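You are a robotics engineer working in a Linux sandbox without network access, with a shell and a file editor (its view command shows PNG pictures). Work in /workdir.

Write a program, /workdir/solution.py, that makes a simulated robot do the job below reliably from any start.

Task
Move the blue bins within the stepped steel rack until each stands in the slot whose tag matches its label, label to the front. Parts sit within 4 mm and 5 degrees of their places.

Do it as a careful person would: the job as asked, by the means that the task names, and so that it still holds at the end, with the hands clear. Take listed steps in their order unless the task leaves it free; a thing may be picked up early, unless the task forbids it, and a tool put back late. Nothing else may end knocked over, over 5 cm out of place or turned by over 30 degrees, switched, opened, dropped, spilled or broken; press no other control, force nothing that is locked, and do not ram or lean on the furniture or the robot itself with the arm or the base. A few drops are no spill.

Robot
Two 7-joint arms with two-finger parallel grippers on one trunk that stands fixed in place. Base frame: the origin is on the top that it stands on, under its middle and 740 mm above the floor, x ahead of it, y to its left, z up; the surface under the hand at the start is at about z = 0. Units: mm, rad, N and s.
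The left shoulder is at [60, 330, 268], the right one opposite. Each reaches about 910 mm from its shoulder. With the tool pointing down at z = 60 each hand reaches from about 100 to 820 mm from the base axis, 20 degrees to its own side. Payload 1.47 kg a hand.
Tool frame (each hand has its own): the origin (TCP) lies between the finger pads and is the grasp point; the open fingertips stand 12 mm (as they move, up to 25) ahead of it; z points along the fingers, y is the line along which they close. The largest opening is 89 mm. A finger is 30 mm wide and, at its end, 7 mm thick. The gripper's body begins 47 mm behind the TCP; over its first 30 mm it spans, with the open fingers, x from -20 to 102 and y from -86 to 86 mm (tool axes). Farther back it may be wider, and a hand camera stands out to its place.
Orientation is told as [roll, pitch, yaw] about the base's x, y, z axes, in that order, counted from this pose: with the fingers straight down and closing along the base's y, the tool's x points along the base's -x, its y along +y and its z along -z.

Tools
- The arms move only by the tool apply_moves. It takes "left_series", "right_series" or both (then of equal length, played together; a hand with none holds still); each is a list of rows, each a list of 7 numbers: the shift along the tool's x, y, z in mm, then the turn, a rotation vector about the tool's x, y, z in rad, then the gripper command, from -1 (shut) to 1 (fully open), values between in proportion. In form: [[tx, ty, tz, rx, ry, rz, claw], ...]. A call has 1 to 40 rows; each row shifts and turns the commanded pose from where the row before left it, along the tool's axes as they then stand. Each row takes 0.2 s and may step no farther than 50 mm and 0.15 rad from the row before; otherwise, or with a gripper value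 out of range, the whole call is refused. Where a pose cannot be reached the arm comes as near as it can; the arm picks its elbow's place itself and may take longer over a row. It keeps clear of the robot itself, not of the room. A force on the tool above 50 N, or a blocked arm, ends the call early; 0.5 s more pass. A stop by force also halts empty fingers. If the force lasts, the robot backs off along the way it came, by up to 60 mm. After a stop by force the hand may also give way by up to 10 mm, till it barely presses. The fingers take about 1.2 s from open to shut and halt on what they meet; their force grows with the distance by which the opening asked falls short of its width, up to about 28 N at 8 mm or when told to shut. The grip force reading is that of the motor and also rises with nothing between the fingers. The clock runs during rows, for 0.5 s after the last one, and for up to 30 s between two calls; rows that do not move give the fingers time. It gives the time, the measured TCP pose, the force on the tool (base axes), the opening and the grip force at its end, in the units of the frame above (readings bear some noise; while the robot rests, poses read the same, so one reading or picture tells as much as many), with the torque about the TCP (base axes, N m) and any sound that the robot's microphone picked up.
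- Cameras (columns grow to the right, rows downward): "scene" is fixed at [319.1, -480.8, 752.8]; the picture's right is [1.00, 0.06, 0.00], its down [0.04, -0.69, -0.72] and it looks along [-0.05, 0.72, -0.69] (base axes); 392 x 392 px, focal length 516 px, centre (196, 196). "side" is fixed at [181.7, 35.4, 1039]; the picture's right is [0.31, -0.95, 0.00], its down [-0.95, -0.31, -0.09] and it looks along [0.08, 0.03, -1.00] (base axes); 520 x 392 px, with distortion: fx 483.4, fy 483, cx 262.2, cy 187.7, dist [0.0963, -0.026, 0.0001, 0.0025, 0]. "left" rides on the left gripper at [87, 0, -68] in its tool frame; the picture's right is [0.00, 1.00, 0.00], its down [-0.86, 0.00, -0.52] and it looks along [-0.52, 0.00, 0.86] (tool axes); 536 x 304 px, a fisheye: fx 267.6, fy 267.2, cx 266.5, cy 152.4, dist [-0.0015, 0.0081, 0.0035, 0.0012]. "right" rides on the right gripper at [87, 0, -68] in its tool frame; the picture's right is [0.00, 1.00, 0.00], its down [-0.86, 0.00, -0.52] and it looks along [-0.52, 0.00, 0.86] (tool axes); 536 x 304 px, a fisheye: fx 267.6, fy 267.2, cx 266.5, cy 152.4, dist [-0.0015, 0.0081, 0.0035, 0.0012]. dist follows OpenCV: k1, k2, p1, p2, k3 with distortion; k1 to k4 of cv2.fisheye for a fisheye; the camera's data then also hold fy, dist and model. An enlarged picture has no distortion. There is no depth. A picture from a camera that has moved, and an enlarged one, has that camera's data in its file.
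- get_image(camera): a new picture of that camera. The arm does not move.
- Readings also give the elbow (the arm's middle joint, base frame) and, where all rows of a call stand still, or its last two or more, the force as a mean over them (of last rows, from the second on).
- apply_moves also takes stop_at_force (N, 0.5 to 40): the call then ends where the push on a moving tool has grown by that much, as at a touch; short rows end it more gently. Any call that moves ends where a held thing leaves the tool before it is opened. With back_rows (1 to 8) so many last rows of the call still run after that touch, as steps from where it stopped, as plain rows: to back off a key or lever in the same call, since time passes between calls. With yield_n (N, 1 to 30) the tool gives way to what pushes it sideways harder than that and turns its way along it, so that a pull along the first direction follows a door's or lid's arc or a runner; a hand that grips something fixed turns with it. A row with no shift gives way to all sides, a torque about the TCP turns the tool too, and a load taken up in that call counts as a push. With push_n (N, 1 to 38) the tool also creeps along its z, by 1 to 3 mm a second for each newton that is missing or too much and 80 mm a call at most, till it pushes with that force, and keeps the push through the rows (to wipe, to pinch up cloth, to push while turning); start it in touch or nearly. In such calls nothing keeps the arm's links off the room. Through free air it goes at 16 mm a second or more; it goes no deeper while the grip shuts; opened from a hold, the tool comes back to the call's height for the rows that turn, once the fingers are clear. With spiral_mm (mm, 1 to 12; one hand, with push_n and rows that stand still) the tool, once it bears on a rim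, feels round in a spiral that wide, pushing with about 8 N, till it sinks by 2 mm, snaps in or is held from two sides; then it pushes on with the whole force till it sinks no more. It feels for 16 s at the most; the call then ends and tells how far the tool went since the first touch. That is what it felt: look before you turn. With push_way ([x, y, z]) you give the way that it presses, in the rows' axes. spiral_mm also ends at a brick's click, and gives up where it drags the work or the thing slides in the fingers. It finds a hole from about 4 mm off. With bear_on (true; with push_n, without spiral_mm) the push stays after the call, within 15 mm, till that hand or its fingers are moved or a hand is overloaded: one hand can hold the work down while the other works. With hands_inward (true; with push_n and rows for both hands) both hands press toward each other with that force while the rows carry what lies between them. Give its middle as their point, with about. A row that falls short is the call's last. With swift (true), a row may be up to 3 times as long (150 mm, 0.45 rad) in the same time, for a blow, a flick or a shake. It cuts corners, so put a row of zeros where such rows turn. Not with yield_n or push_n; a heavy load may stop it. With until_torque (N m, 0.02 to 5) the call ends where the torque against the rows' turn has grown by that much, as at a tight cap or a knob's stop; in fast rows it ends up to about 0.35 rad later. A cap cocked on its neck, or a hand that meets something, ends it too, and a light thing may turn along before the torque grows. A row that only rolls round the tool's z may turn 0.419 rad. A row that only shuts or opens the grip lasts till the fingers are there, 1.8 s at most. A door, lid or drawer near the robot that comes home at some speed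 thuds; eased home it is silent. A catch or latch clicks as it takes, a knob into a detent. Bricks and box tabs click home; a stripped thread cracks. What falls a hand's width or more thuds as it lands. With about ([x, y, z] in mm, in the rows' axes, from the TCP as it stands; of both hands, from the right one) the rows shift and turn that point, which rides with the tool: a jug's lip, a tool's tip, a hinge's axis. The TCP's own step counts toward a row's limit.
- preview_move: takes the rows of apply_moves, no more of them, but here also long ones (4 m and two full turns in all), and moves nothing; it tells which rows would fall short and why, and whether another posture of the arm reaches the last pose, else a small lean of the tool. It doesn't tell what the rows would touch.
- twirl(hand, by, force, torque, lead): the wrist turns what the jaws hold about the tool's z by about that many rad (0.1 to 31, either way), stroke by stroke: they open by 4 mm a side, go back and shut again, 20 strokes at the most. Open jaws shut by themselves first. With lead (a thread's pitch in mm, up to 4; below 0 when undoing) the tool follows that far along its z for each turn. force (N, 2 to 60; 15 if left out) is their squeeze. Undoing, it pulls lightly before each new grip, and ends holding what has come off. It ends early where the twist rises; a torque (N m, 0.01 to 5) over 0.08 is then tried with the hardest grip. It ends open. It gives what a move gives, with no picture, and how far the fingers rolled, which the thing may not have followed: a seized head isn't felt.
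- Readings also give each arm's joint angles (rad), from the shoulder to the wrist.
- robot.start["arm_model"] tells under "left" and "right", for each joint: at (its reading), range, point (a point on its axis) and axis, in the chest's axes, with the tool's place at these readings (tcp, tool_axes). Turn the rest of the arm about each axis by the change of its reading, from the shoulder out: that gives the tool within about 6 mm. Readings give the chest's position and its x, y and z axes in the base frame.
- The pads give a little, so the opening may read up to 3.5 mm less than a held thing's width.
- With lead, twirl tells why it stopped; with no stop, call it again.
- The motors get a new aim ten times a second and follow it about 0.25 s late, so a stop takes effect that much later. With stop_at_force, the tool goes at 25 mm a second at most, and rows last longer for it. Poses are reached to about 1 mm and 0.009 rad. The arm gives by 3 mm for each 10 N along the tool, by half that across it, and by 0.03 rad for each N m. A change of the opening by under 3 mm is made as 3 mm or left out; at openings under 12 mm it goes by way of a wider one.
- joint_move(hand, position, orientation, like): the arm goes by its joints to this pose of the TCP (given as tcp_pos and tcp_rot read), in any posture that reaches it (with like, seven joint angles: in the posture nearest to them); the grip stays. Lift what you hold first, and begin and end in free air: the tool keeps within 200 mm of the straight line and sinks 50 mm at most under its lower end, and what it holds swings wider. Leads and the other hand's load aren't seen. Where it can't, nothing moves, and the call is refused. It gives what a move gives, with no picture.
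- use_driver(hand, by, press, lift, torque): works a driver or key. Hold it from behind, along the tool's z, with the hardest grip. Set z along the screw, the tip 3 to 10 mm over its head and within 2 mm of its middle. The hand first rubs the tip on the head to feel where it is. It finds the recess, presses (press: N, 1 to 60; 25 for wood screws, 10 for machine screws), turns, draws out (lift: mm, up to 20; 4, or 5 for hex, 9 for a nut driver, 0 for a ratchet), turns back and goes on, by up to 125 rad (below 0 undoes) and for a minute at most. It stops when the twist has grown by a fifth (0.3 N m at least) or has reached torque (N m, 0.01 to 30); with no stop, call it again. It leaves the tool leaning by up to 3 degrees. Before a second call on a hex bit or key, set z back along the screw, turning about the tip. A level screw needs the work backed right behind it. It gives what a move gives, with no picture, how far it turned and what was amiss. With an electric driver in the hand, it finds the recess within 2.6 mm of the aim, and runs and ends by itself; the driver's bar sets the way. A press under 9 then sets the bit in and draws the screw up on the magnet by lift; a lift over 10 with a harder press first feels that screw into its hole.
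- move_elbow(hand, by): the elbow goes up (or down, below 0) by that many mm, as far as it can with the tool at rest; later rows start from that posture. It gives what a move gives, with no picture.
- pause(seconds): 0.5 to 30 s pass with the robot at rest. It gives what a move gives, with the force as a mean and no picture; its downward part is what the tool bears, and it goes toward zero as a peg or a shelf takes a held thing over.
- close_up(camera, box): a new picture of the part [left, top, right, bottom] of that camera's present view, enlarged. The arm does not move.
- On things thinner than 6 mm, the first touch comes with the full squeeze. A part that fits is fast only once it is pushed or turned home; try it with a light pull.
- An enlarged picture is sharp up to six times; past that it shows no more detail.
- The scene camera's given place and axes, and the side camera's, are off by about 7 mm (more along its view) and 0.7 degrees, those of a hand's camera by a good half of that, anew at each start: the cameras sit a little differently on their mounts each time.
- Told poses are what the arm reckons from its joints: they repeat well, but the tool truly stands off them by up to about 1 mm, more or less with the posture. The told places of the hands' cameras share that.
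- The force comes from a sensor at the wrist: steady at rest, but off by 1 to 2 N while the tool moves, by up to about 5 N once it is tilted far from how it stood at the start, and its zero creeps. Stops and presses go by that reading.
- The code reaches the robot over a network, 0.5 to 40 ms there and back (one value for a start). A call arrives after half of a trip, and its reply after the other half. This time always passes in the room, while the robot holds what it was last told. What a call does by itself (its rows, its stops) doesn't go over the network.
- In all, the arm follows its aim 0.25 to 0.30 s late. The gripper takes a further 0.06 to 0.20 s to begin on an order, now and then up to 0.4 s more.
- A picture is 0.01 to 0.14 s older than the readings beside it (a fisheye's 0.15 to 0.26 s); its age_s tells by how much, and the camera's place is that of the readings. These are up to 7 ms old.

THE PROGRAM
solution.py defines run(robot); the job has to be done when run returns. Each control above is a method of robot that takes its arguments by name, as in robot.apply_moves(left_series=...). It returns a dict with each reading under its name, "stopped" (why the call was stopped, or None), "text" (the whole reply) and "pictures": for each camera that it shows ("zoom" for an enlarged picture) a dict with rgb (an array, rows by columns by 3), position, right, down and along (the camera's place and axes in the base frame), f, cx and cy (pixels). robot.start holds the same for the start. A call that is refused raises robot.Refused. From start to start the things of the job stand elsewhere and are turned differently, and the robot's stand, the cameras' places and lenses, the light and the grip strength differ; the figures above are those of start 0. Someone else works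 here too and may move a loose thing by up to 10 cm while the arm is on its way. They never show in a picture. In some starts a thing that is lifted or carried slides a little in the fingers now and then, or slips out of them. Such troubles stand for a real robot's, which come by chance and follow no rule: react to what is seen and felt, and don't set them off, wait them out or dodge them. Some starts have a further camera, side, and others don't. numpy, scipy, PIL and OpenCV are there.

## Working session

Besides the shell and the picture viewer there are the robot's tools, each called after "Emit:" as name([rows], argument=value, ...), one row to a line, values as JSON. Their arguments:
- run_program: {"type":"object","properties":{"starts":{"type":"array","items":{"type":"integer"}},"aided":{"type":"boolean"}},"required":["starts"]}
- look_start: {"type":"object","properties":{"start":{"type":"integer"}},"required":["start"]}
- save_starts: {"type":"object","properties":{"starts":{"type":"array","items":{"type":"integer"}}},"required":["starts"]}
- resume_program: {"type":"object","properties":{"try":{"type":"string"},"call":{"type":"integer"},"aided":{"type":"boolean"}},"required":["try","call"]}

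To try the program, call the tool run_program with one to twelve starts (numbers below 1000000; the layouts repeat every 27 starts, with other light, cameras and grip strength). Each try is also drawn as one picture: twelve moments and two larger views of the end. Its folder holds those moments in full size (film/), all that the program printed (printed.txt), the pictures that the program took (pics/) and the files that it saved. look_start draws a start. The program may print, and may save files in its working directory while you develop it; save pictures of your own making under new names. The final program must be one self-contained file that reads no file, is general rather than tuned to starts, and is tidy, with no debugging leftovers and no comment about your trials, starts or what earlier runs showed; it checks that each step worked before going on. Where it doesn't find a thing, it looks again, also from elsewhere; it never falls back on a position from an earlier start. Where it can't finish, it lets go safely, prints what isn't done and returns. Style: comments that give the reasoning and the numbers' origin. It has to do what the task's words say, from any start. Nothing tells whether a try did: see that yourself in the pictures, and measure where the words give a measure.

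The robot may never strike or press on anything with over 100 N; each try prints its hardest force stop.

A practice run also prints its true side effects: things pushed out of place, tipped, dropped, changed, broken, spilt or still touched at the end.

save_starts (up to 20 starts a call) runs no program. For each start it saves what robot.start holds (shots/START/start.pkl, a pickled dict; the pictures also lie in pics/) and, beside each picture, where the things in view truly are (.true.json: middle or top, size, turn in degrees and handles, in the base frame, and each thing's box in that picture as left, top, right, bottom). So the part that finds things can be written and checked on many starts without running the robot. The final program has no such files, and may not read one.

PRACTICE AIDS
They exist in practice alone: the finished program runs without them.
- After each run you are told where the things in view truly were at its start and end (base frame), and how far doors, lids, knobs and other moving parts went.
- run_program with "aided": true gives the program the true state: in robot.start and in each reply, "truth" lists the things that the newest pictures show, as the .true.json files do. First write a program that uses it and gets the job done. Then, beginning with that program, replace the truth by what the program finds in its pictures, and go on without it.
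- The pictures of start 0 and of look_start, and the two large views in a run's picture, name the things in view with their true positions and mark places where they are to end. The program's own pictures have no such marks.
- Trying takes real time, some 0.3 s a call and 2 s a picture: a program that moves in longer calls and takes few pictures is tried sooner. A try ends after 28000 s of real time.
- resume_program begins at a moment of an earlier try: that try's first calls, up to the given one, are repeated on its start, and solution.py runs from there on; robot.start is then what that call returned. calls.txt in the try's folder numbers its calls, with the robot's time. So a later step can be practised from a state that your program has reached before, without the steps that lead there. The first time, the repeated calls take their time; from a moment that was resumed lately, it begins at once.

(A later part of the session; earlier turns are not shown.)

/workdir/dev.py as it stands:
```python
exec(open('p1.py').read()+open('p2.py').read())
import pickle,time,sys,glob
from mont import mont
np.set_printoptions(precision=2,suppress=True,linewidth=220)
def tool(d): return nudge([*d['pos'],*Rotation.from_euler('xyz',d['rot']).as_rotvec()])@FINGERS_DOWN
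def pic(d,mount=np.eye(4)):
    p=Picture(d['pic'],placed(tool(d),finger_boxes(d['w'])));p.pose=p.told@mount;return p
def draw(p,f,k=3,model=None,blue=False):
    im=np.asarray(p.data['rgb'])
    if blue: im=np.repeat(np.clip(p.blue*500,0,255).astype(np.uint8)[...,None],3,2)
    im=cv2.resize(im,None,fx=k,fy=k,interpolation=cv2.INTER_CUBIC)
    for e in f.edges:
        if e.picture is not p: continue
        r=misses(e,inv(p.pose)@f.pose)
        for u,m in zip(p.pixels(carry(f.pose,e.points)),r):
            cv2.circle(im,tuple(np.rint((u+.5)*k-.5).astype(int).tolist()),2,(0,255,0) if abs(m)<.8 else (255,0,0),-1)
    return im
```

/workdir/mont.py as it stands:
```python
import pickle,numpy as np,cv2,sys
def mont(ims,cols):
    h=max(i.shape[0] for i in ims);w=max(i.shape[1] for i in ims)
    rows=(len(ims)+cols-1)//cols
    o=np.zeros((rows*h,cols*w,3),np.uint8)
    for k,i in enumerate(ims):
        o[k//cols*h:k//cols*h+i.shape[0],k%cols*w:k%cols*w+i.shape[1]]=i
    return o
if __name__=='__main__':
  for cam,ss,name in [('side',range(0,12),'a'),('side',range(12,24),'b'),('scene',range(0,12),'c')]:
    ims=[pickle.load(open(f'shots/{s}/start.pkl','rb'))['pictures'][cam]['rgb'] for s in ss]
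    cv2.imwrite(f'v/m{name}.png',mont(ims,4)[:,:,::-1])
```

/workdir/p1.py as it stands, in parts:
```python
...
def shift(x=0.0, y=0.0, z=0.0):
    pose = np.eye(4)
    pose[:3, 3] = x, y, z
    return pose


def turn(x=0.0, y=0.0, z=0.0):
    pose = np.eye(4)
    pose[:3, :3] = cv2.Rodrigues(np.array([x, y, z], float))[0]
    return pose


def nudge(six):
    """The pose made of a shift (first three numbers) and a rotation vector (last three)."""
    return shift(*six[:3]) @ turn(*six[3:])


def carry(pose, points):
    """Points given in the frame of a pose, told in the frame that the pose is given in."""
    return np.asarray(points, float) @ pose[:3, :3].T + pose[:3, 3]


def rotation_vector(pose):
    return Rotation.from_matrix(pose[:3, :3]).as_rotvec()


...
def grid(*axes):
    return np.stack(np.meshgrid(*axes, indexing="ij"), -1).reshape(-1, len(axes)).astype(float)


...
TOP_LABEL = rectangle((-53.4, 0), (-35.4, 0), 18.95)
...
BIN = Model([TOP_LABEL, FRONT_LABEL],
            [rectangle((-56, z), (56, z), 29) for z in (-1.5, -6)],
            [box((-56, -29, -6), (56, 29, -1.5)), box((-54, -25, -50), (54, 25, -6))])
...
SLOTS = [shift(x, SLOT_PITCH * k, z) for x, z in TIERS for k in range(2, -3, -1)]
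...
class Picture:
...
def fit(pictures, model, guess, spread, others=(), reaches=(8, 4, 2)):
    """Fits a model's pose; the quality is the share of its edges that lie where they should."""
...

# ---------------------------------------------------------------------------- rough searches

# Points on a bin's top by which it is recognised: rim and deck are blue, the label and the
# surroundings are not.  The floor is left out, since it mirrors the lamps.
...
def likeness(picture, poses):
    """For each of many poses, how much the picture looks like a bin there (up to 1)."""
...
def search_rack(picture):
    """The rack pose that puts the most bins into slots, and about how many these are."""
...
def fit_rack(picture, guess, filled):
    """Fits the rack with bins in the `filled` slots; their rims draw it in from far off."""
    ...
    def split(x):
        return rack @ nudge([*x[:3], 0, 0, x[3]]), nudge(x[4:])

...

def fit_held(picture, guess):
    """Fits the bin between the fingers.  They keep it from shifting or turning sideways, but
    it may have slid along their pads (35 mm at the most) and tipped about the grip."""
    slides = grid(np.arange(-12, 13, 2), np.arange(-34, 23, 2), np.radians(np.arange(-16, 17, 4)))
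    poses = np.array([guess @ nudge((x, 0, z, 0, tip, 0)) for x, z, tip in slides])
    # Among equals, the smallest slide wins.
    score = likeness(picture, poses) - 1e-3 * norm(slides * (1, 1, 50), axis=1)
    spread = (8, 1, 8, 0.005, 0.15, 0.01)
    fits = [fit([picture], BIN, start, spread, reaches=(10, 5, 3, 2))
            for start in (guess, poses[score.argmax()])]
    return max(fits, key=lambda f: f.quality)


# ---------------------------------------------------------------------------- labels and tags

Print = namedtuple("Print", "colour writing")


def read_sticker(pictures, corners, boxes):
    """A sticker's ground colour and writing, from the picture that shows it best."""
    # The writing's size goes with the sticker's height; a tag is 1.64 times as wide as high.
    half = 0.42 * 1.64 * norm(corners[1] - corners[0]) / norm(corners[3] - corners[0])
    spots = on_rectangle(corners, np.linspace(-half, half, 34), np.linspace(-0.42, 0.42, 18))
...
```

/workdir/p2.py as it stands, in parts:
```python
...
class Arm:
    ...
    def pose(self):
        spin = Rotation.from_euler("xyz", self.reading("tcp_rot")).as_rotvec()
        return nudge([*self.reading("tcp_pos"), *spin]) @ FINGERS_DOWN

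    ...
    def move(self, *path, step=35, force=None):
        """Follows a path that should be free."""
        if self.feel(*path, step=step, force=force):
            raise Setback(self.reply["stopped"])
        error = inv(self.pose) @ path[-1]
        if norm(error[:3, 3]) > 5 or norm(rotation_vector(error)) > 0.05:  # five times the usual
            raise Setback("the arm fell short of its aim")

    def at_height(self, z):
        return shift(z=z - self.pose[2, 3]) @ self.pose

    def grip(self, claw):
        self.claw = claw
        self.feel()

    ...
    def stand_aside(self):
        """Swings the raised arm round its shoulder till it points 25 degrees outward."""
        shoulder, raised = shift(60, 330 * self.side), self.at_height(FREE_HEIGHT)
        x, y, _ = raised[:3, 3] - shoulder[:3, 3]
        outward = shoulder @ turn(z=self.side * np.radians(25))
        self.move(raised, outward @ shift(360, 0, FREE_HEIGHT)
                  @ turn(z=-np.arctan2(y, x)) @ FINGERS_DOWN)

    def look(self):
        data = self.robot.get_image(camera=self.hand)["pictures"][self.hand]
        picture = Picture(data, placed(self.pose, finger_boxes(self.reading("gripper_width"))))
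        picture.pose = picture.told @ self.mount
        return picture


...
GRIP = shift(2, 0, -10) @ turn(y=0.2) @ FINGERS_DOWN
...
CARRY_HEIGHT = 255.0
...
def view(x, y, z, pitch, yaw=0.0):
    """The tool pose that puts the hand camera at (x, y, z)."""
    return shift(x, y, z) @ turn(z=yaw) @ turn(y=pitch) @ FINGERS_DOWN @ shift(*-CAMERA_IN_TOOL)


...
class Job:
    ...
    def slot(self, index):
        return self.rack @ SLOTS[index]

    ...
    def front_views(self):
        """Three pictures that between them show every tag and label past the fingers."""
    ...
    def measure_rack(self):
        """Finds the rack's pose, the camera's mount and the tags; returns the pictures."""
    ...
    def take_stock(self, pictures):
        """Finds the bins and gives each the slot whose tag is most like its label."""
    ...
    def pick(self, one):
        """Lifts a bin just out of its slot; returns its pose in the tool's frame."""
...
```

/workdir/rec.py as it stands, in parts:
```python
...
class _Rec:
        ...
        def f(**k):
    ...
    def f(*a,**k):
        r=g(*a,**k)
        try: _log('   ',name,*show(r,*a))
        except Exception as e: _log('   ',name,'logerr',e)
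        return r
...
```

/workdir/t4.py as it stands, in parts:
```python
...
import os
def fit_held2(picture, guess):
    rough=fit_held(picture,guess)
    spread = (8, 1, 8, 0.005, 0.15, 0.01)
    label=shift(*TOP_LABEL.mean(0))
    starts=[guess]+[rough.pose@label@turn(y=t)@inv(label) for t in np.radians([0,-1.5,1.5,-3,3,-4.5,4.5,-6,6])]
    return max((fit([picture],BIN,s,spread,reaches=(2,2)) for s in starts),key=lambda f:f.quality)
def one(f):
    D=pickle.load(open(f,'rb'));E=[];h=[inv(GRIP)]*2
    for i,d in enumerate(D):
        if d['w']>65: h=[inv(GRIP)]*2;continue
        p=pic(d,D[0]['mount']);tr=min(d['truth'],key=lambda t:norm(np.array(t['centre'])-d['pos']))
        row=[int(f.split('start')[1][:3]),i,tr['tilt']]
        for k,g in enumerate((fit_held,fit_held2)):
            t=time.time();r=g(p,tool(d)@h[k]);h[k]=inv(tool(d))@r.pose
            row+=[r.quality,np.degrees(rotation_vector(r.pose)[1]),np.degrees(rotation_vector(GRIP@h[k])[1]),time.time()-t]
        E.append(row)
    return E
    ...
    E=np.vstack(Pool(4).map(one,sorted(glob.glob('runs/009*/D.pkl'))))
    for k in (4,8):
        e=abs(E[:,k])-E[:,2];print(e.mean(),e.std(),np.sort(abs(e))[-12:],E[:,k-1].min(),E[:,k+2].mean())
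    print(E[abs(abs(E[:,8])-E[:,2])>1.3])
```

View /workdir/v/a.png

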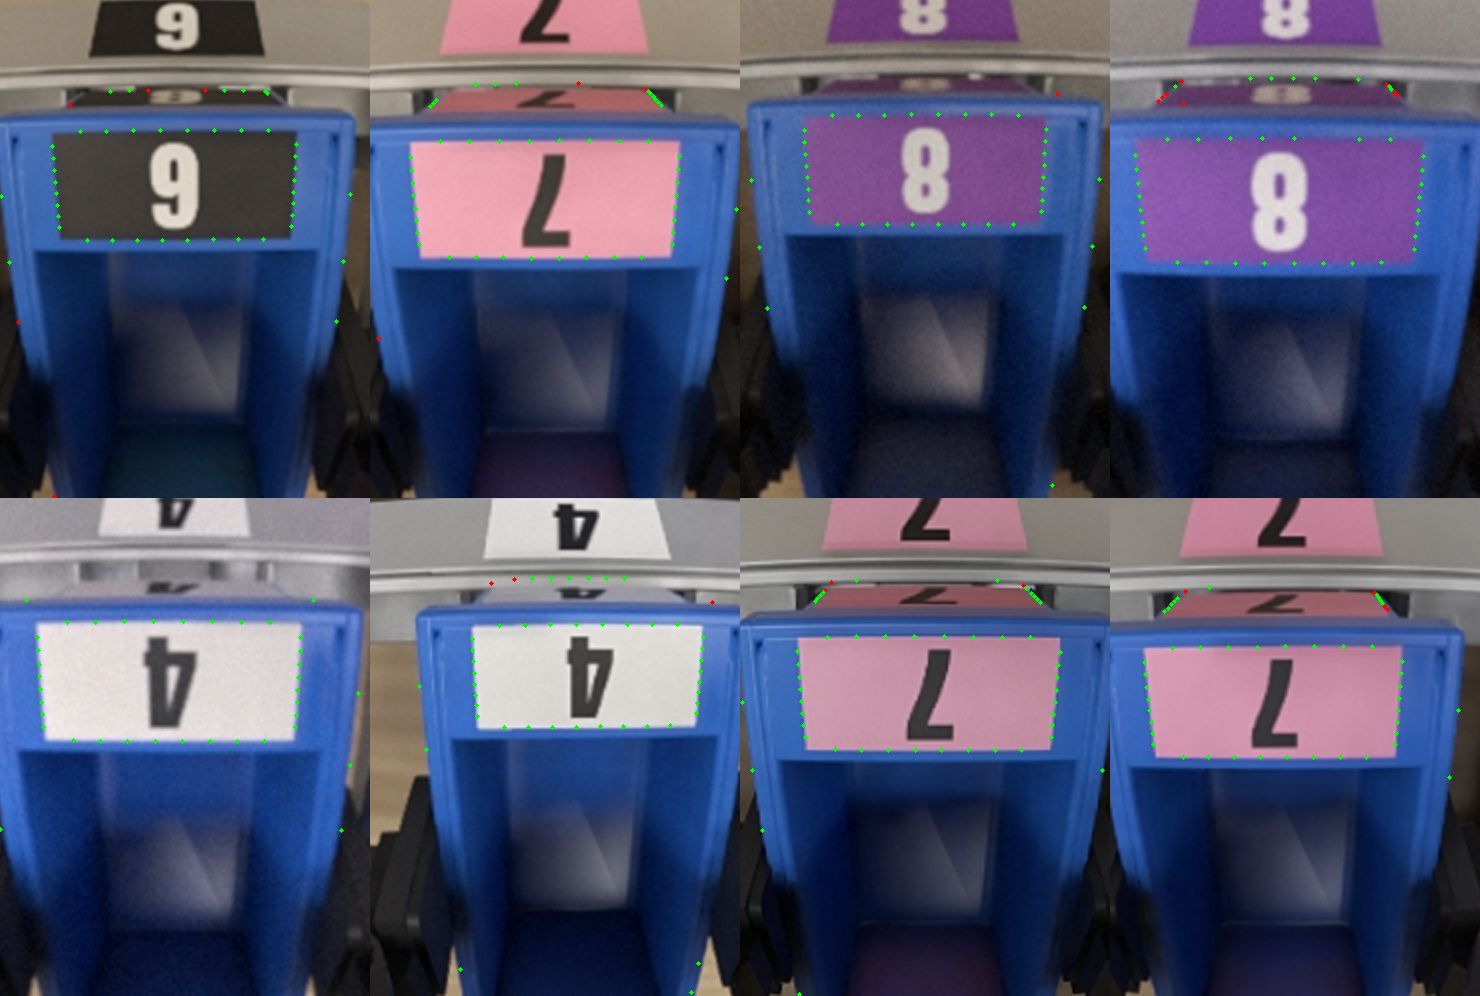

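```bash
cd /workdir && python - <<'E'
s=open('p1.py').read()
old=s[s.index('def fit_held'):s.index('# ---------------------------------------------------------------------------- labels and tags')]
new='''def fit_held(picture, guess):
    """Fits the bin between the fingers.  They keep it from shifting or turning sideways, but
    it may have slid along their pads (35 mm at the most) and tipped about the grip."""
    # Its tilt shows only to a degree or two, so the known one is kept while the top stays put.
    steady = fit([picture], BIN._replace(stickers=[TOP_LABEL]), guess,
                 (1, 1, 1, 0.002, 0.002, 0.005))
    label = TOP_LABEL.mean(0)
    if steady.quality > 0.7 and norm(carry(steady.pose, label) - carry(guess, label)) < 2:
        return steady
    slides = grid(np.arange(-12, 13, 2), np.arange(-34, 23, 2), np.radians(np.arange(-16, 17, 4)))
    poses = np.array([guess @ nudge((x, 0, z, 0, tip, 0)) for x, z, tip in slides])
    # Among equals, the smallest slide wins.
    score = likeness(picture, poses) - 1e-3 * norm(slides * (1, 1, 50), axis=1)
    spread = (8, 1, 8, 0.005, 0.15, 0.01)
    rough = best(fit([picture], BIN, start, spread, reaches=(10, 5, 3, 2))
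                 for start in (guess, poses[score.argmax()]))
    # An edge of the rack may have been taken for the front label's: try other tilts as well.
    return best(fit([picture], BIN, rough.pose @ shift(*label) @ turn(y=tip) @ shift(*-label),
                    spread, reaches=(2, 2)) for tip in np.radians((0, -2, 2, -4, 4)))


'''
s=s.replace(old,new)
s=s.replace('''

# ---------------------------------------------------------------------------- rough searches''','''

def best(fits):
    return max(fits, key=lambda f: f.quality)


# ---------------------------------------------------------------------------- rough searches''')
open('p1.py','w').write(s)
s=open('t4.py').read()
s=s.replace("for k,g in enumerate((fit_held,fit_held2))","for k,g in enumerate((fit_held,))").replace("for k in (4,8)","for k in (4,)").replace("abs(E[:,8])","abs(E[:,4])").replace('Pool(4)','Pool(2)')
open('t4.py','w').write(s)
E
OMP_NUM_THREADS=1 OPENBLAS_NUM_THREADS=1 python t4.py
cat > drop1.py <<'E'


import os
def run(robot):
    rng=np.random.default_rng(int(os.getcwd().split('start')[-1]))
    job=Job(robot);job.idle_arm.stand_aside();job.take_stock(job.measure_rack());arm=job.arm
    one=job.bins[rng.integers(8)];hang=job.pick(one)
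    goal=job.slot(one.home)@GRIP
    rows=arm.rows([arm.at_height(CARRY_HEIGHT),shift(z=CARRY_HEIGHT-goal[2,3])@goal],25)
    k=rng.integers(0,len(rows)-1)
    for r in rows[k:]: r[6]=.45
    arm.reply=robot.apply_moves(left_series=rows);arm.grip(1.0)
    arm.move(arm.at_height(320))
    job.front_views()
    for y in (-200,0,200):
        arm.move(job.rack@view(200,y,480,.6));arm.look()
E
cat p1.py p2.py drop1.py rec.py > solution.py && python -c "import solution"
```

```text
2
0.09332353065057983 0.4761138121135056 [0.95 0.98 1.11 1.16 1.23 1.49 1.51 1.57 1.71 1.82 1.87 2.39] 0.6575342465753424 0.0506221866235137
[[104.    10.     1.     0.93  -2.49  -2.43   0.33]
 [104.    11.     0.     0.93  -1.57  -2.43   0.02]
 [108.    29.     1.     1.    -3.39  -3.33   0.33]
 [108.    30.     2.     0.97  -0.18  -3.33   0.02]
 [108.    31.     2.     0.97  -0.29  -3.33   0.02]
 [109.    23.     2.     0.95  -0.13  -3.29   0.02]
 [109.    25.     0.     0.95  -1.51  -3.29   0.02]]
```

Emit:
run_program(starts=[112,113,114,115,116,117,118,119,120,121,122,123], aided=true)

```text
start 112: the program ran to its end; ended at 48 s after 28 calls; force stops 0; side effects: none; picture: runs/010_start112/film.png
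truly, at the start (base frame, mm): numbered bin middle [338.0, -192.0, 143.0], turned -90.0 degrees; numbered bin middle [192.0, -192.0, 60.0], turned -90.0 degrees; numbered bin middle [192.0, 192.0, 60.0], turned -90.0 degrees; numbered bin middle [338.0, 96.0, 143.0], turned -90.0 degrees; numbered bin middle [192.0, 96.0, 60.0], turned -90.0 degrees; numbered bin middle [338.0, -96.0, 143.0], turned -90.0 degrees; numbered bin middle [192.0, 0.0, 60.0], turned -90.0 degrees; numbered bin middle [338.0, 192.0, 143.0], turned -90.0 degrees
truly, at the end (base frame, mm): numbered bin middle [338.0, -192.0, 143.0], turned -90.0 degrees; numbered bin middle [192.0, -192.0, 60.0], turned -90.0 degrees; numbered bin middle [192.0, 192.0, 60.0], turned -90.0 degrees; numbered bin middle [338.0, 96.0, 143.0], turned -90.0 degrees; numbered bin middle [192.0, 96.0, 60.0], turned -88.0 degrees; numbered bin middle [338.0, -96.0, 143.0], turned -90.0 degrees; numbered bin middle [192.0, 0.0, 60.0], turned -90.0 degrees; numbered bin middle [338.0, 192.0, 143.0], turned -90.0 degrees
Traceback (most recent call last):
  File "solution.py", line 826, in run
    try: _run(r)
         ~~~~^^^
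  File "solution.py", line 776, in run
    arm.move(job.rack@view(200,y,480,.6));arm.look()
    ~~~~~~~~^^^^^^^^^^^^^^^^^^^^^^^^^^^^^
  File "solution.py", line 490, in move
    raise Setback("the arm fell short of its aim")
<run_path>.Setback: the arm fell short of its aim

start 113: the program ran to its end; ended at 18 s after 12 calls; force stops 0; side effects: none; picture: runs/010_start113/film.png
truly, at the start (base frame, mm): numbered bin middle [388.0, -142.0, 143.0], turned -90.0 degrees; numbered bin middle [242.0, -142.0, 60.0], turned -90.0 degrees; numbered bin middle [242.0, 242.0, 60.0], turned -90.0 degrees; numbered bin middle [388.0, 146.0, 143.0], turned -90.0 degrees; numbered bin middle [242.0, 146.0, 60.0], turned -90.0 degrees; numbered bin middle [388.0, -46.0, 143.0], turned -90.0 degrees; numbered bin middle [242.0, 50.0, 60.0], turned -90.0 degrees; numbered bin middle [388.0, 242.0, 143.0], turned -90.0 degrees
truly, at the end (base frame, mm): numbered bin middle [388.0, -142.0, 143.0], turned -90.0 degrees; numbered bin middle [242.0, -142.0, 60.0], turned -90.0 degrees; numbered bin middle [242.0, 242.0, 60.0], turned -90.0 degrees; numbered bin middle [388.0, 146.0, 143.0], turned -90.0 degrees; numbered bin middle [242.0, 146.0, 60.0], turned -90.0 degrees; numbered bin middle [388.0, -46.0, 143.0], turned -90.0 degrees; numbered bin middle [242.0, 50.0, 60.0], turned -90.0 degrees; numbered bin middle [388.0, 242.0, 143.0], turned -90.0 degrees
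Traceback (most recent call last):
  File "solution.py", line 826, in run
    try: _run(r)
         ~~~~^^^
  File "solution.py", line 766, in run
    job=Job(robot);job.idle_arm.stand_aside();job.take_stock(job.measure_rack());arm=job.arm
                                                             ~~~~~~~~~~~~~~~~^^
  File "solution.py", line 618, in measure_rack
    raise Setback("the rack could not be measured")
<run_path>.Setback: the rack could not be measured

start 114: the program ran to its end; ended at 55 s after 28 calls; force stops 0; side effects: none; picture: runs/010_start114/film.png
truly, at the start (base frame, mm): numbered bin middle [388.0, -42.0, 143.0], turned -90.0 degrees; numbered bin middle [242.0, -42.0, 60.0], turned -90.0 degrees; numbered bin middle [242.0, 342.0, 60.0], turned -90.0 degrees; numbered bin middle [388.0, 246.0, 143.0], turned -90.0 degrees; numbered bin middle [242.0, 246.0, 60.0], turned -90.0 degrees; numbered bin middle [388.0, 54.0, 143.0], turned -90.0 degrees; numbered bin middle [242.0, 150.0, 60.0], turned -90.0 degrees; numbered bin middle [388.0, 342.0, 143.0], turned -90.0 degrees
truly, at the end (base frame, mm): numbered bin middle [388.0, -42.0, 143.0], turned -90.0 degrees; numbered bin middle [242.0, -42.0, 60.0], turned -90.0 degrees; numbered bin middle [242.0, 342.0, 60.0], turned -90.0 degrees; numbered bin middle [388.0, 246.0, 143.0], turned -90.0 degrees; numbered bin middle [100.0, -26.0, 25.0], turned -163.0 degrees; numbered bin middle [388.0, 54.0, 143.0], turned -90.0 degrees; numbered bin middle [242.0, 151.0, 60.0], turned -91.0 degrees; numbered bin middle [388.0, 342.0, 143.0], turned -90.0 degrees
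Traceback (most recent call last):
  File "solution.py", line 826, in run
    try: _run(r)
         ~~~~^^^
  File "solution.py", line 776, in run
    arm.move(job.rack@view(200,y,480,.6));arm.look()
    ~~~~~~~~^^^^^^^^^^^^^^^^^^^^^^^^^^^^^
  File "solution.py", line 490, in move
    raise Setback("the arm fell short of its aim")
<run_path>.Setback: the arm fell short of its aim

start 115: the program ran to its end; ended at 47 s after 28 calls; force stops 0; side effects: none; picture: runs/010_start115/film.png
truly, at the start (base frame, mm): numbered bin middle [338.0, -192.0, 143.0], turned -90.0 degrees; numbered bin middle [192.0, -192.0, 60.0], turned -90.0 degrees; numbered bin middle [192.0, 192.0, 60.0], turned -90.0 degrees; numbered bin middle [338.0, 96.0, 143.0], turned -90.0 degrees; numbered bin middle [192.0, 96.0, 60.0], turned -90.0 degrees; numbered bin middle [338.0, -96.0, 143.0], turned -90.0 degrees; numbered bin middle [192.0, 0.0, 60.0], turned -90.0 degrees; numbered bin middle [338.0, 192.0, 143.0], turned -90.0 degrees
truly, at the end (base frame, mm): numbered bin middle [338.0, -192.0, 143.0], turned -90.0 degrees; numbered bin middle [192.0, -192.0, 60.0], turned -90.0 degrees; numbered bin middle [192.0, 192.0, 60.0], turned -90.0 degrees; numbered bin middle [338.0, 3.0, 147.0], turned -90.0 degrees; numbered bin middle [192.0, 96.0, 60.0], turned -90.0 degrees; numbered bin middle [338.0, -98.0, 143.0], turned -90.0 degrees; numbered bin middle [192.0, 0.0, 60.0], turned -90.0 degrees; numbered bin middle [338.0, 192.0, 143.0], turned -90.0 degrees
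Traceback (most recent call last):
  File "solution.py", line 826, in run
    try: _run(r)
         ~~~~^^^
  File "solution.py", line 776, in run
    arm.move(job.rack@view(200,y,480,.6));arm.look()
    ~~~~~~~~^^^^^^^^^^^^^^^^^^^^^^^^^^^^^
  File "solution.py", line 490, in move
    raise Setback("the arm fell short of its aim")
<run_path>.Setback: the arm fell short of its aim

start 116: the program ran to its end; ended at 48 s after 28 calls; force stops 0; side effects: none; picture: runs/010_start116/film.png
truly, at the start (base frame, mm): numbered bin middle [388.0, -142.0, 143.0], turned -90.0 degrees; numbered bin middle [242.0, -142.0, 60.0], turned -90.0 degrees; numbered bin middle [242.0, 242.0, 60.0], turned -90.0 degrees; numbered bin middle [388.0, 146.0, 143.0], turned -90.0 degrees; numbered bin middle [242.0, 146.0, 60.0], turned -90.0 degrees; numbered bin middle [388.0, -46.0, 143.0], turned -90.0 degrees; numbered bin middle [242.0, 50.0, 60.0], turned -90.0 degrees; numbered bin middle [388.0, 242.0, 143.0], turned -90.0 degrees
truly, at the end (base frame, mm): numbered bin middle [388.0, -142.0, 143.0], turned -90.0 degrees; numbered bin middle [242.0, -142.0, 60.0], turned -90.0 degrees; numbered bin middle [242.0, 242.0, 60.0], turned -90.0 degrees; numbered bin middle [388.0, 146.0, 143.0], turned -90.0 degrees; numbered bin middle [232.0, 111.0, 72.0], turned -144.0 degrees; numbered bin middle [388.0, -46.0, 143.0], turned -90.0 degrees; numbered bin middle [242.0, 49.0, 60.0], turned -90.0 degrees; numbered bin middle [388.0, 242.0, 143.0], turned -90.0 degrees
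Traceback (most recent call last):
  File "solution.py", line 826, in run
    try: _run(r)
         ~~~~^^^
  File "solution.py", line 776, in run
    arm.move(job.rack@view(200,y,480,.6));arm.look()
    ~~~~~~~~^^^^^^^^^^^^^^^^^^^^^^^^^^^^^
  File "solution.py", line 490, in move
    raise Setback("the arm fell short of its aim")
<run_path>.Setback: the arm fell short of its aim

start 117: the program ran to its end; ended at 54 s after 28 calls; force stops 0; side effects: none; picture: runs/010_start117/film.png
truly, at the start (base frame, mm): numbered bin middle [388.0, -42.0, 143.0], turned -90.0 degrees; numbered bin middle [242.0, -42.0, 60.0], turned -90.0 degrees; numbered bin middle [242.0, 342.0, 60.0], turned -90.0 degrees; numbered bin middle [388.0, 246.0, 143.0], turned -90.0 degrees; numbered bin middle [242.0, 246.0, 60.0], turned -90.0 degrees; numbered bin middle [388.0, 54.0, 143.0], turned -90.0 degrees; numbered bin middle [242.0, 150.0, 60.0], turned -90.0 degrees; numbered bin middle [388.0, 342.0, 143.0], turned -90.0 degrees
truly, at the end (base frame, mm): numbered bin middle [388.0, -43.0, 143.0], turned -89.0 degrees; numbered bin middle [242.0, -42.0, 60.0], turned -90.0 degrees; numbered bin middle [242.0, 342.0, 60.0], turned -90.0 degrees; numbered bin middle [388.0, 246.0, 143.0], turned -90.0 degrees; numbered bin middle [342.0, 7.0, 183.0], turned -86.0 degrees; numbered bin middle [388.0, 55.0, 143.0], turned -91.0 degrees; numbered bin middle [242.0, 150.0, 60.0], turned -90.0 degrees; numbered bin middle [388.0, 342.0, 143.0], turned -90.0 degrees
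Traceback (most recent call last):
  File "solution.py", line 826, in run
    try: _run(r)
         ~~~~^^^
  File "solution.py", line 776, in run
    arm.move(job.rack@view(200,y,480,.6));arm.look()
    ~~~~~~~~^^^^^^^^^^^^^^^^^^^^^^^^^^^^^
  File "solution.py", line 490, in move
    raise Setback("the arm fell short of its aim")
<run_path>.Setback: the arm fell short of its aim

start 118: the program ran to its end; ended at 46 s after 28 calls; force stops 0; side effects: none; picture: runs/010_start118/film.png
truly, at the start (base frame, mm): numbered bin middle [338.0, -192.0, 143.0], turned -90.0 degrees; numbered bin middle [192.0, -192.0, 60.0], turned -90.0 degrees; numbered bin middle [192.0, 192.0, 60.0], turned -90.0 degrees; numbered bin middle [338.0, 96.0, 143.0], turned -90.0 degrees; numbered bin middle [192.0, 96.0, 60.0], turned -90.0 degrees; numbered bin middle [338.0, -96.0, 143.0], turned -90.0 degrees; numbered bin middle [192.0, 0.0, 60.0], turned -90.0 degrees; numbered bin middle [338.0, 192.0, 143.0], turned -90.0 degrees
truly, at the end (base frame, mm): numbered bin middle [338.0, -192.0, 143.0], turned -90.0 degrees; numbered bin middle [176.0, -15.0, 112.0], turned 165.0 degrees; numbered bin middle [192.0, 192.0, 60.0], turned -90.0 degrees; numbered bin middle [337.0, 96.0, 143.0], turned -91.0 degrees; numbered bin middle [192.0, 98.0, 60.0], turned -90.0 degrees; numbered bin middle [338.0, -96.0, 143.0], turned -90.0 degrees; numbered bin middle [192.0, -2.0, 60.0], turned -90.0 degrees; numbered bin middle [338.0, 192.0, 143.0], turned -90.0 degrees
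Traceback (most recent call last):
  File "solution.py", line 826, in run
    try: _run(r)
         ~~~~^^^
  File "solution.py", line 776, in run
    arm.move(job.rack@view(200,y,480,.6));arm.look()
    ~~~~~~~~^^^^^^^^^^^^^^^^^^^^^^^^^^^^^
  File "solution.py", line 490, in move
    raise Setback("the arm fell short of its aim")
<run_path>.Setback: the arm fell short of its aim

start 119: the program ran to its end; ended at 47 s after 28 calls; force stops 0; side effects: none; picture: runs/010_start119/film.png
truly, at the start (base frame, mm): numbered bin middle [388.0, -142.0, 143.0], turned -90.0 degrees; numbered bin middle [242.0, -142.0, 60.0], turned -90.0 degrees; numbered bin middle [242.0, 242.0, 60.0], turned -90.0 degrees; numbered bin middle [388.0, 146.0, 143.0], turned -90.0 degrees; numbered bin middle [242.0, 146.0, 60.0], turned -90.0 degrees; numbered bin middle [388.0, -46.0, 143.0], turned -90.0 degrees; numbered bin middle [242.0, 50.0, 60.0], turned -90.0 degrees; numbered bin middle [388.0, 242.0, 143.0], turned -90.0 degrees
truly, at the end (base frame, mm): numbered bin middle [388.0, -142.0, 143.0], turned -90.0 degrees; numbered bin middle [385.0, 68.0, 155.0], turned -87.0 degrees; numbered bin middle [242.0, 242.0, 60.0], turned -90.0 degrees; numbered bin middle [388.0, 146.0, 143.0], turned -90.0 degrees; numbered bin middle [242.0, 146.0, 60.0], turned -90.0 degrees; numbered bin middle [388.0, -46.0, 143.0], turned -90.0 degrees; numbered bin middle [242.0, 50.0, 60.0], turned -90.0 degrees; numbered bin middle [388.0, 242.0, 143.0], turned -90.0 degrees
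Traceback (most recent call last):
  File "solution.py", line 826, in run
    try: _run(r)
         ~~~~^^^
  File "solution.py", line 776, in run
    arm.move(job.rack@view(200,y,480,.6));arm.look()
    ~~~~~~~~^^^^^^^^^^^^^^^^^^^^^^^^^^^^^
  File "solution.py", line 490, in move
    raise Setback("the arm fell short of its aim")
<run_path>.Setback: the arm fell short of its aim

start 120: the program ran to its end; ended at 49 s after 28 calls; force stops 0; side effects: none; picture: runs/010_start120/film.png
truly, at the start (base frame, mm): numbered bin middle [388.0, -42.0, 143.0], turned -90.0 degrees; numbered bin middle [242.0, -42.0, 60.0], turned -90.0 degrees; numbered bin middle [242.0, 342.0, 60.0], turned -90.0 degrees; numbered bin middle [388.0, 246.0, 143.0], turned -90.0 degrees; numbered bin middle [242.0, 246.0, 60.0], turned -90.0 degrees; numbered bin middle [388.0, 54.0, 143.0], turned -90.0 degrees; numbered bin middle [242.0, 150.0, 60.0], turned -90.0 degrees; numbered bin middle [388.0, 342.0, 143.0], turned -90.0 degrees
truly, at the end (base frame, mm): numbered bin middle [388.0, -42.0, 143.0], turned -90.0 degrees; numbered bin middle [242.0, -42.0, 60.0], turned -90.0 degrees; numbered bin middle [242.0, 342.0, 60.0], turned -90.0 degrees; numbered bin middle [388.0, 246.0, 143.0], turned -90.0 degrees; numbered bin middle [241.0, 247.0, 60.0], turned -90.0 degrees; numbered bin middle [388.0, 54.0, 143.0], turned -90.0 degrees; numbered bin middle [232.0, 130.0, 74.0], turned -22.0 degrees; numbered bin middle [388.0, 342.0, 143.0], turned -90.0 degrees
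Traceback (most recent call last):
  File "solution.py", line 826, in run
    try: _run(r)
         ~~~~^^^
  File "solution.py", line 776, in run
    arm.move(job.rack@view(200,y,480,.6));arm.look()
    ~~~~~~~~^^^^^^^^^^^^^^^^^^^^^^^^^^^^^
  File "solution.py", line 490, in move
    raise Setback("the arm fell short of its aim")
<run_path>.Setback: the arm fell short of its aim

start 121: the program ran to its end; ended at 44 s after 28 calls; force stops 0; side effects: none; picture: runs/010_start121/film.png
truly, at the start (base frame, mm): numbered bin middle [338.0, -192.0, 143.0], turned -90.0 degrees; numbered bin middle [192.0, -192.0, 60.0], turned -90.0 degrees; numbered bin middle [192.0, 192.0, 60.0], turned -90.0 degrees; numbered bin middle [338.0, 96.0, 143.0], turned -90.0 degrees; numbered bin middle [192.0, 96.0, 60.0], turned -90.0 degrees; numbered bin middle [338.0, -96.0, 143.0], turned -90.0 degrees; numbered bin middle [192.0, 0.0, 60.0], turned -90.0 degrees; numbered bin middle [338.0, 192.0, 143.0], turned -90.0 degrees
truly, at the end (base frame, mm): numbered bin middle [338.0, -192.0, 143.0], turned -90.0 degrees; numbered bin middle [192.0, -192.0, 60.0], turned -90.0 degrees; numbered bin middle [192.0, 192.0, 60.0], turned -90.0 degrees; numbered bin middle [338.0, 96.0, 143.0], turned -90.0 degrees; numbered bin middle [192.0, 96.0, 60.0], turned -90.0 degrees; numbered bin middle [338.0, -96.0, 143.0], turned -90.0 degrees; numbered bin middle [186.0, -4.0, 69.0], turned -82.0 degrees; numbered bin middle [338.0, 192.0, 143.0], turned -90.0 degrees
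Traceback (most recent call last):
  File "solution.py", line 826, in run
    try: _run(r)
         ~~~~^^^
  File "solution.py", line 776, in run
    arm.move(job.rack@view(200,y,480,.6));arm.look()
    ~~~~~~~~^^^^^^^^^^^^^^^^^^^^^^^^^^^^^
  File "solution.py", line 490, in move
    raise Setback("the arm fell short of its aim")
<run_path>.Setback: the arm fell short of its aim

start 122: the program ran to its end; ended at 46 s after 28 calls; force stops 0; side effects: none; picture: runs/010_start122/film.png
truly, at the start (base frame, mm): numbered bin middle [388.0, -142.0, 143.0], turned -90.0 degrees; numbered bin middle [242.0, -142.0, 60.0], turned -90.0 degrees; numbered bin middle [242.0, 242.0, 60.0], turned -90.0 degrees; numbered bin middle [388.0, 146.0, 143.0], turned -90.0 degrees; numbered bin middle [242.0, 146.0, 60.0], turned -90.0 degrees; numbered bin middle [388.0, -46.0, 143.0], turned -90.0 degrees; numbered bin middle [242.0, 50.0, 60.0], turned -90.0 degrees; numbered bin middle [388.0, 242.0, 143.0], turned -90.0 degrees
truly, at the end (base frame, mm): numbered bin middle [388.0, -142.0, 143.0], turned -90.0 degrees; numbered bin middle [242.0, -142.0, 60.0], turned -90.0 degrees; numbered bin middle [242.0, 242.0, 60.0], turned -90.0 degrees; numbered bin middle [388.0, 146.0, 143.0], turned -91.0 degrees; numbered bin middle [242.0, 146.0, 60.0], turned -90.0 degrees; numbered bin middle [269.0, 193.0, 127.0], turned -110.0 degrees; numbered bin middle [242.0, 50.0, 60.0], turned -90.0 degrees; numbered bin middle [388.0, 242.0, 143.0], turned -90.0 degrees
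Traceback (most recent call last):
  File "solution.py", line 826, in run
    try: _run(r)
         ~~~~^^^
  File "solution.py", line 776, in run
    arm.move(job.rack@view(200,y,480,.6));arm.look()
    ~~~~~~~~^^^^^^^^^^^^^^^^^^^^^^^^^^^^^
  File "solution.py", line 490, in move
    raise Setback("the arm fell short of its aim")
<run_path>.Setback: the arm fell short of its aim

start 123: the program ran to its end; ended at 54 s after 28 calls; force stops 0; side effects: none; picture: runs/010_start123/film.png
truly, at the start (base frame, mm): numbered bin middle [388.0, -42.0, 143.0], turned -90.0 degrees; numbered bin middle [242.0, -42.0, 60.0], turned -90.0 degrees; numbered bin middle [242.0, 342.0, 60.0], turned -90.0 degrees; numbered bin middle [388.0, 246.0, 143.0], turned -90.0 degrees; numbered bin middle [242.0, 246.0, 60.0], turned -90.0 degrees; numbered bin middle [388.0, 54.0, 143.0], turned -90.0 degrees; numbered bin middle [242.0, 150.0, 60.0], turned -90.0 degrees; numbered bin middle [388.0, 342.0, 143.0], turned -90.0 degrees
truly, at the end (base frame, mm): numbered bin middle [388.0, -42.0, 143.0], turned -90.0 degrees; numbered bin middle [242.0, -42.0, 60.0], turned -90.0 degrees; numbered bin middle [194.0, 366.0, 72.0], turned 18.0 degrees; numbered bin middle [388.0, 246.0, 143.0], turned -90.0 degrees; numbered bin middle [242.0, 245.0, 60.0], turned -89.0 degrees; numbered bin middle [388.0, 54.0, 143.0], turned -90.0 degrees; numbered bin middle [242.0, 150.0, 60.0], turned -90.0 degrees; numbered bin middle [388.0, 342.0, 143.0], turned -90.0 degrees
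Traceback (most recent call last):
  File "solution.py", line 826, in run
    try: _run(r)
         ~~~~^^^
  File "solution.py", line 776, in run
    arm.move(job.rack@view(200,y,480,.6));arm.look()
    ~~~~~~~~^^^^^^^^^^^^^^^^^^^^^^^^^^^^^
  File "solution.py", line 490, in move
    raise Setback("the arm fell short of its aim")
<run_path>.Setback: the arm fell short of its aim
```

```bash
cd /workdir && grep fit_rack runs/010_start113/log.txt | tr '\n' ' '; cat > t5.py <<'E'
from dev import *
D=pickle.load(open('runs/010_start113/D.pkl','rb'));P=[pic(d) for d in D[:5]]
rack,sc=search_rack(P[0]);lk=likeness(P[0],rack@np.array(SLOTS));print(rack[:3,3],rotation_vector(rack),sc,lk)
F=[fit_rack(p,rack,np.flatnonzero(lk>.3)) for p in P]
for f in F: print(f.quality,f.pose[:3,3],rotation_vector(f.pose))
cv2.imwrite('v/a.png',mont([draw(p,f,1) for p,f in zip(P,F)]+[draw(P[2],F[2],1,blue=True)],2)[:,:,::-1])
ims=[]
for f in sorted(glob.glob('runs/010*/D.pkl')):
    D=pickle.load(open(f,'rb'))
    if len(D)<9: continue
    t=max(D[7]['truth'],key=lambda t:t['tilt']+abs(t['yaw']+90));print(f[14:17],t['centre'],t['tilt'],t['yaw'])
    ims.append(D[7]['pic']['rgb'])
print(t)
cv2.imwrite('v/b.png',mont(ims,3)[:,:,::-1])
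E
python t5.py
```

```text
    fit_rack 0.76     fit_rack 0.32     fit_rack 0.81     fit_rack 0.78     fit_rack 0.81 [248.  52.   0.] [0. 0. 0.] 6.0125 [0.54 0.84 0.81 0.   0.43 0.46 0.88 0.   0.53 0.43]
0.7641242937853108 [248.27  51.89  -7.23] [-0. -0. -0.]
0.3152610441767068 [260.13  61.4  -17.63] [ 0.05 -0.12  0.  ]
0.807372175980975 [248.22  56.25  -7.06] [ 0.01 -0.01 -0.  ]
0.7754172989377845 [248.11  54.16  -5.99] [-0.   -0.01 -0.  ]
0.8051470588235294 [249.03  54.03  -5.97] [-0.   -0.01 -0.  ]
112 [192.0, 96.0, 60.0] 0 -88.0
114 [100.0, -26.0, 25.0] 0 -163.0
115 [338.0, 3.0, 147.0] 22 -90.0
116 [232.0, 111.0, 72.0] 90 -144.0
117 [342.0, 7.0, 183.0] 48 -86.0
118 [176.0, -15.0, 112.0] 82 165.0
119 [385.0, 68.0, 155.0] 89 -87.0
120 [232.0, 130.0, 74.0] 82 -22.0
121 [186.0, -4.0, 69.0] 14 -82.0
122 [269.0, 193.0, 127.0] 43 -110.0
123 [194.0, 366.0, 72.0] 89 18.0
{'name': 'numbered bin', 'centre': [194.0, 366.0, 72.0], 'size': [58.0, 112.0, 50.0], 'yaw': 18.0, 'tilt': 89, 'foot_top_z': [41.0, 102.0]}
```

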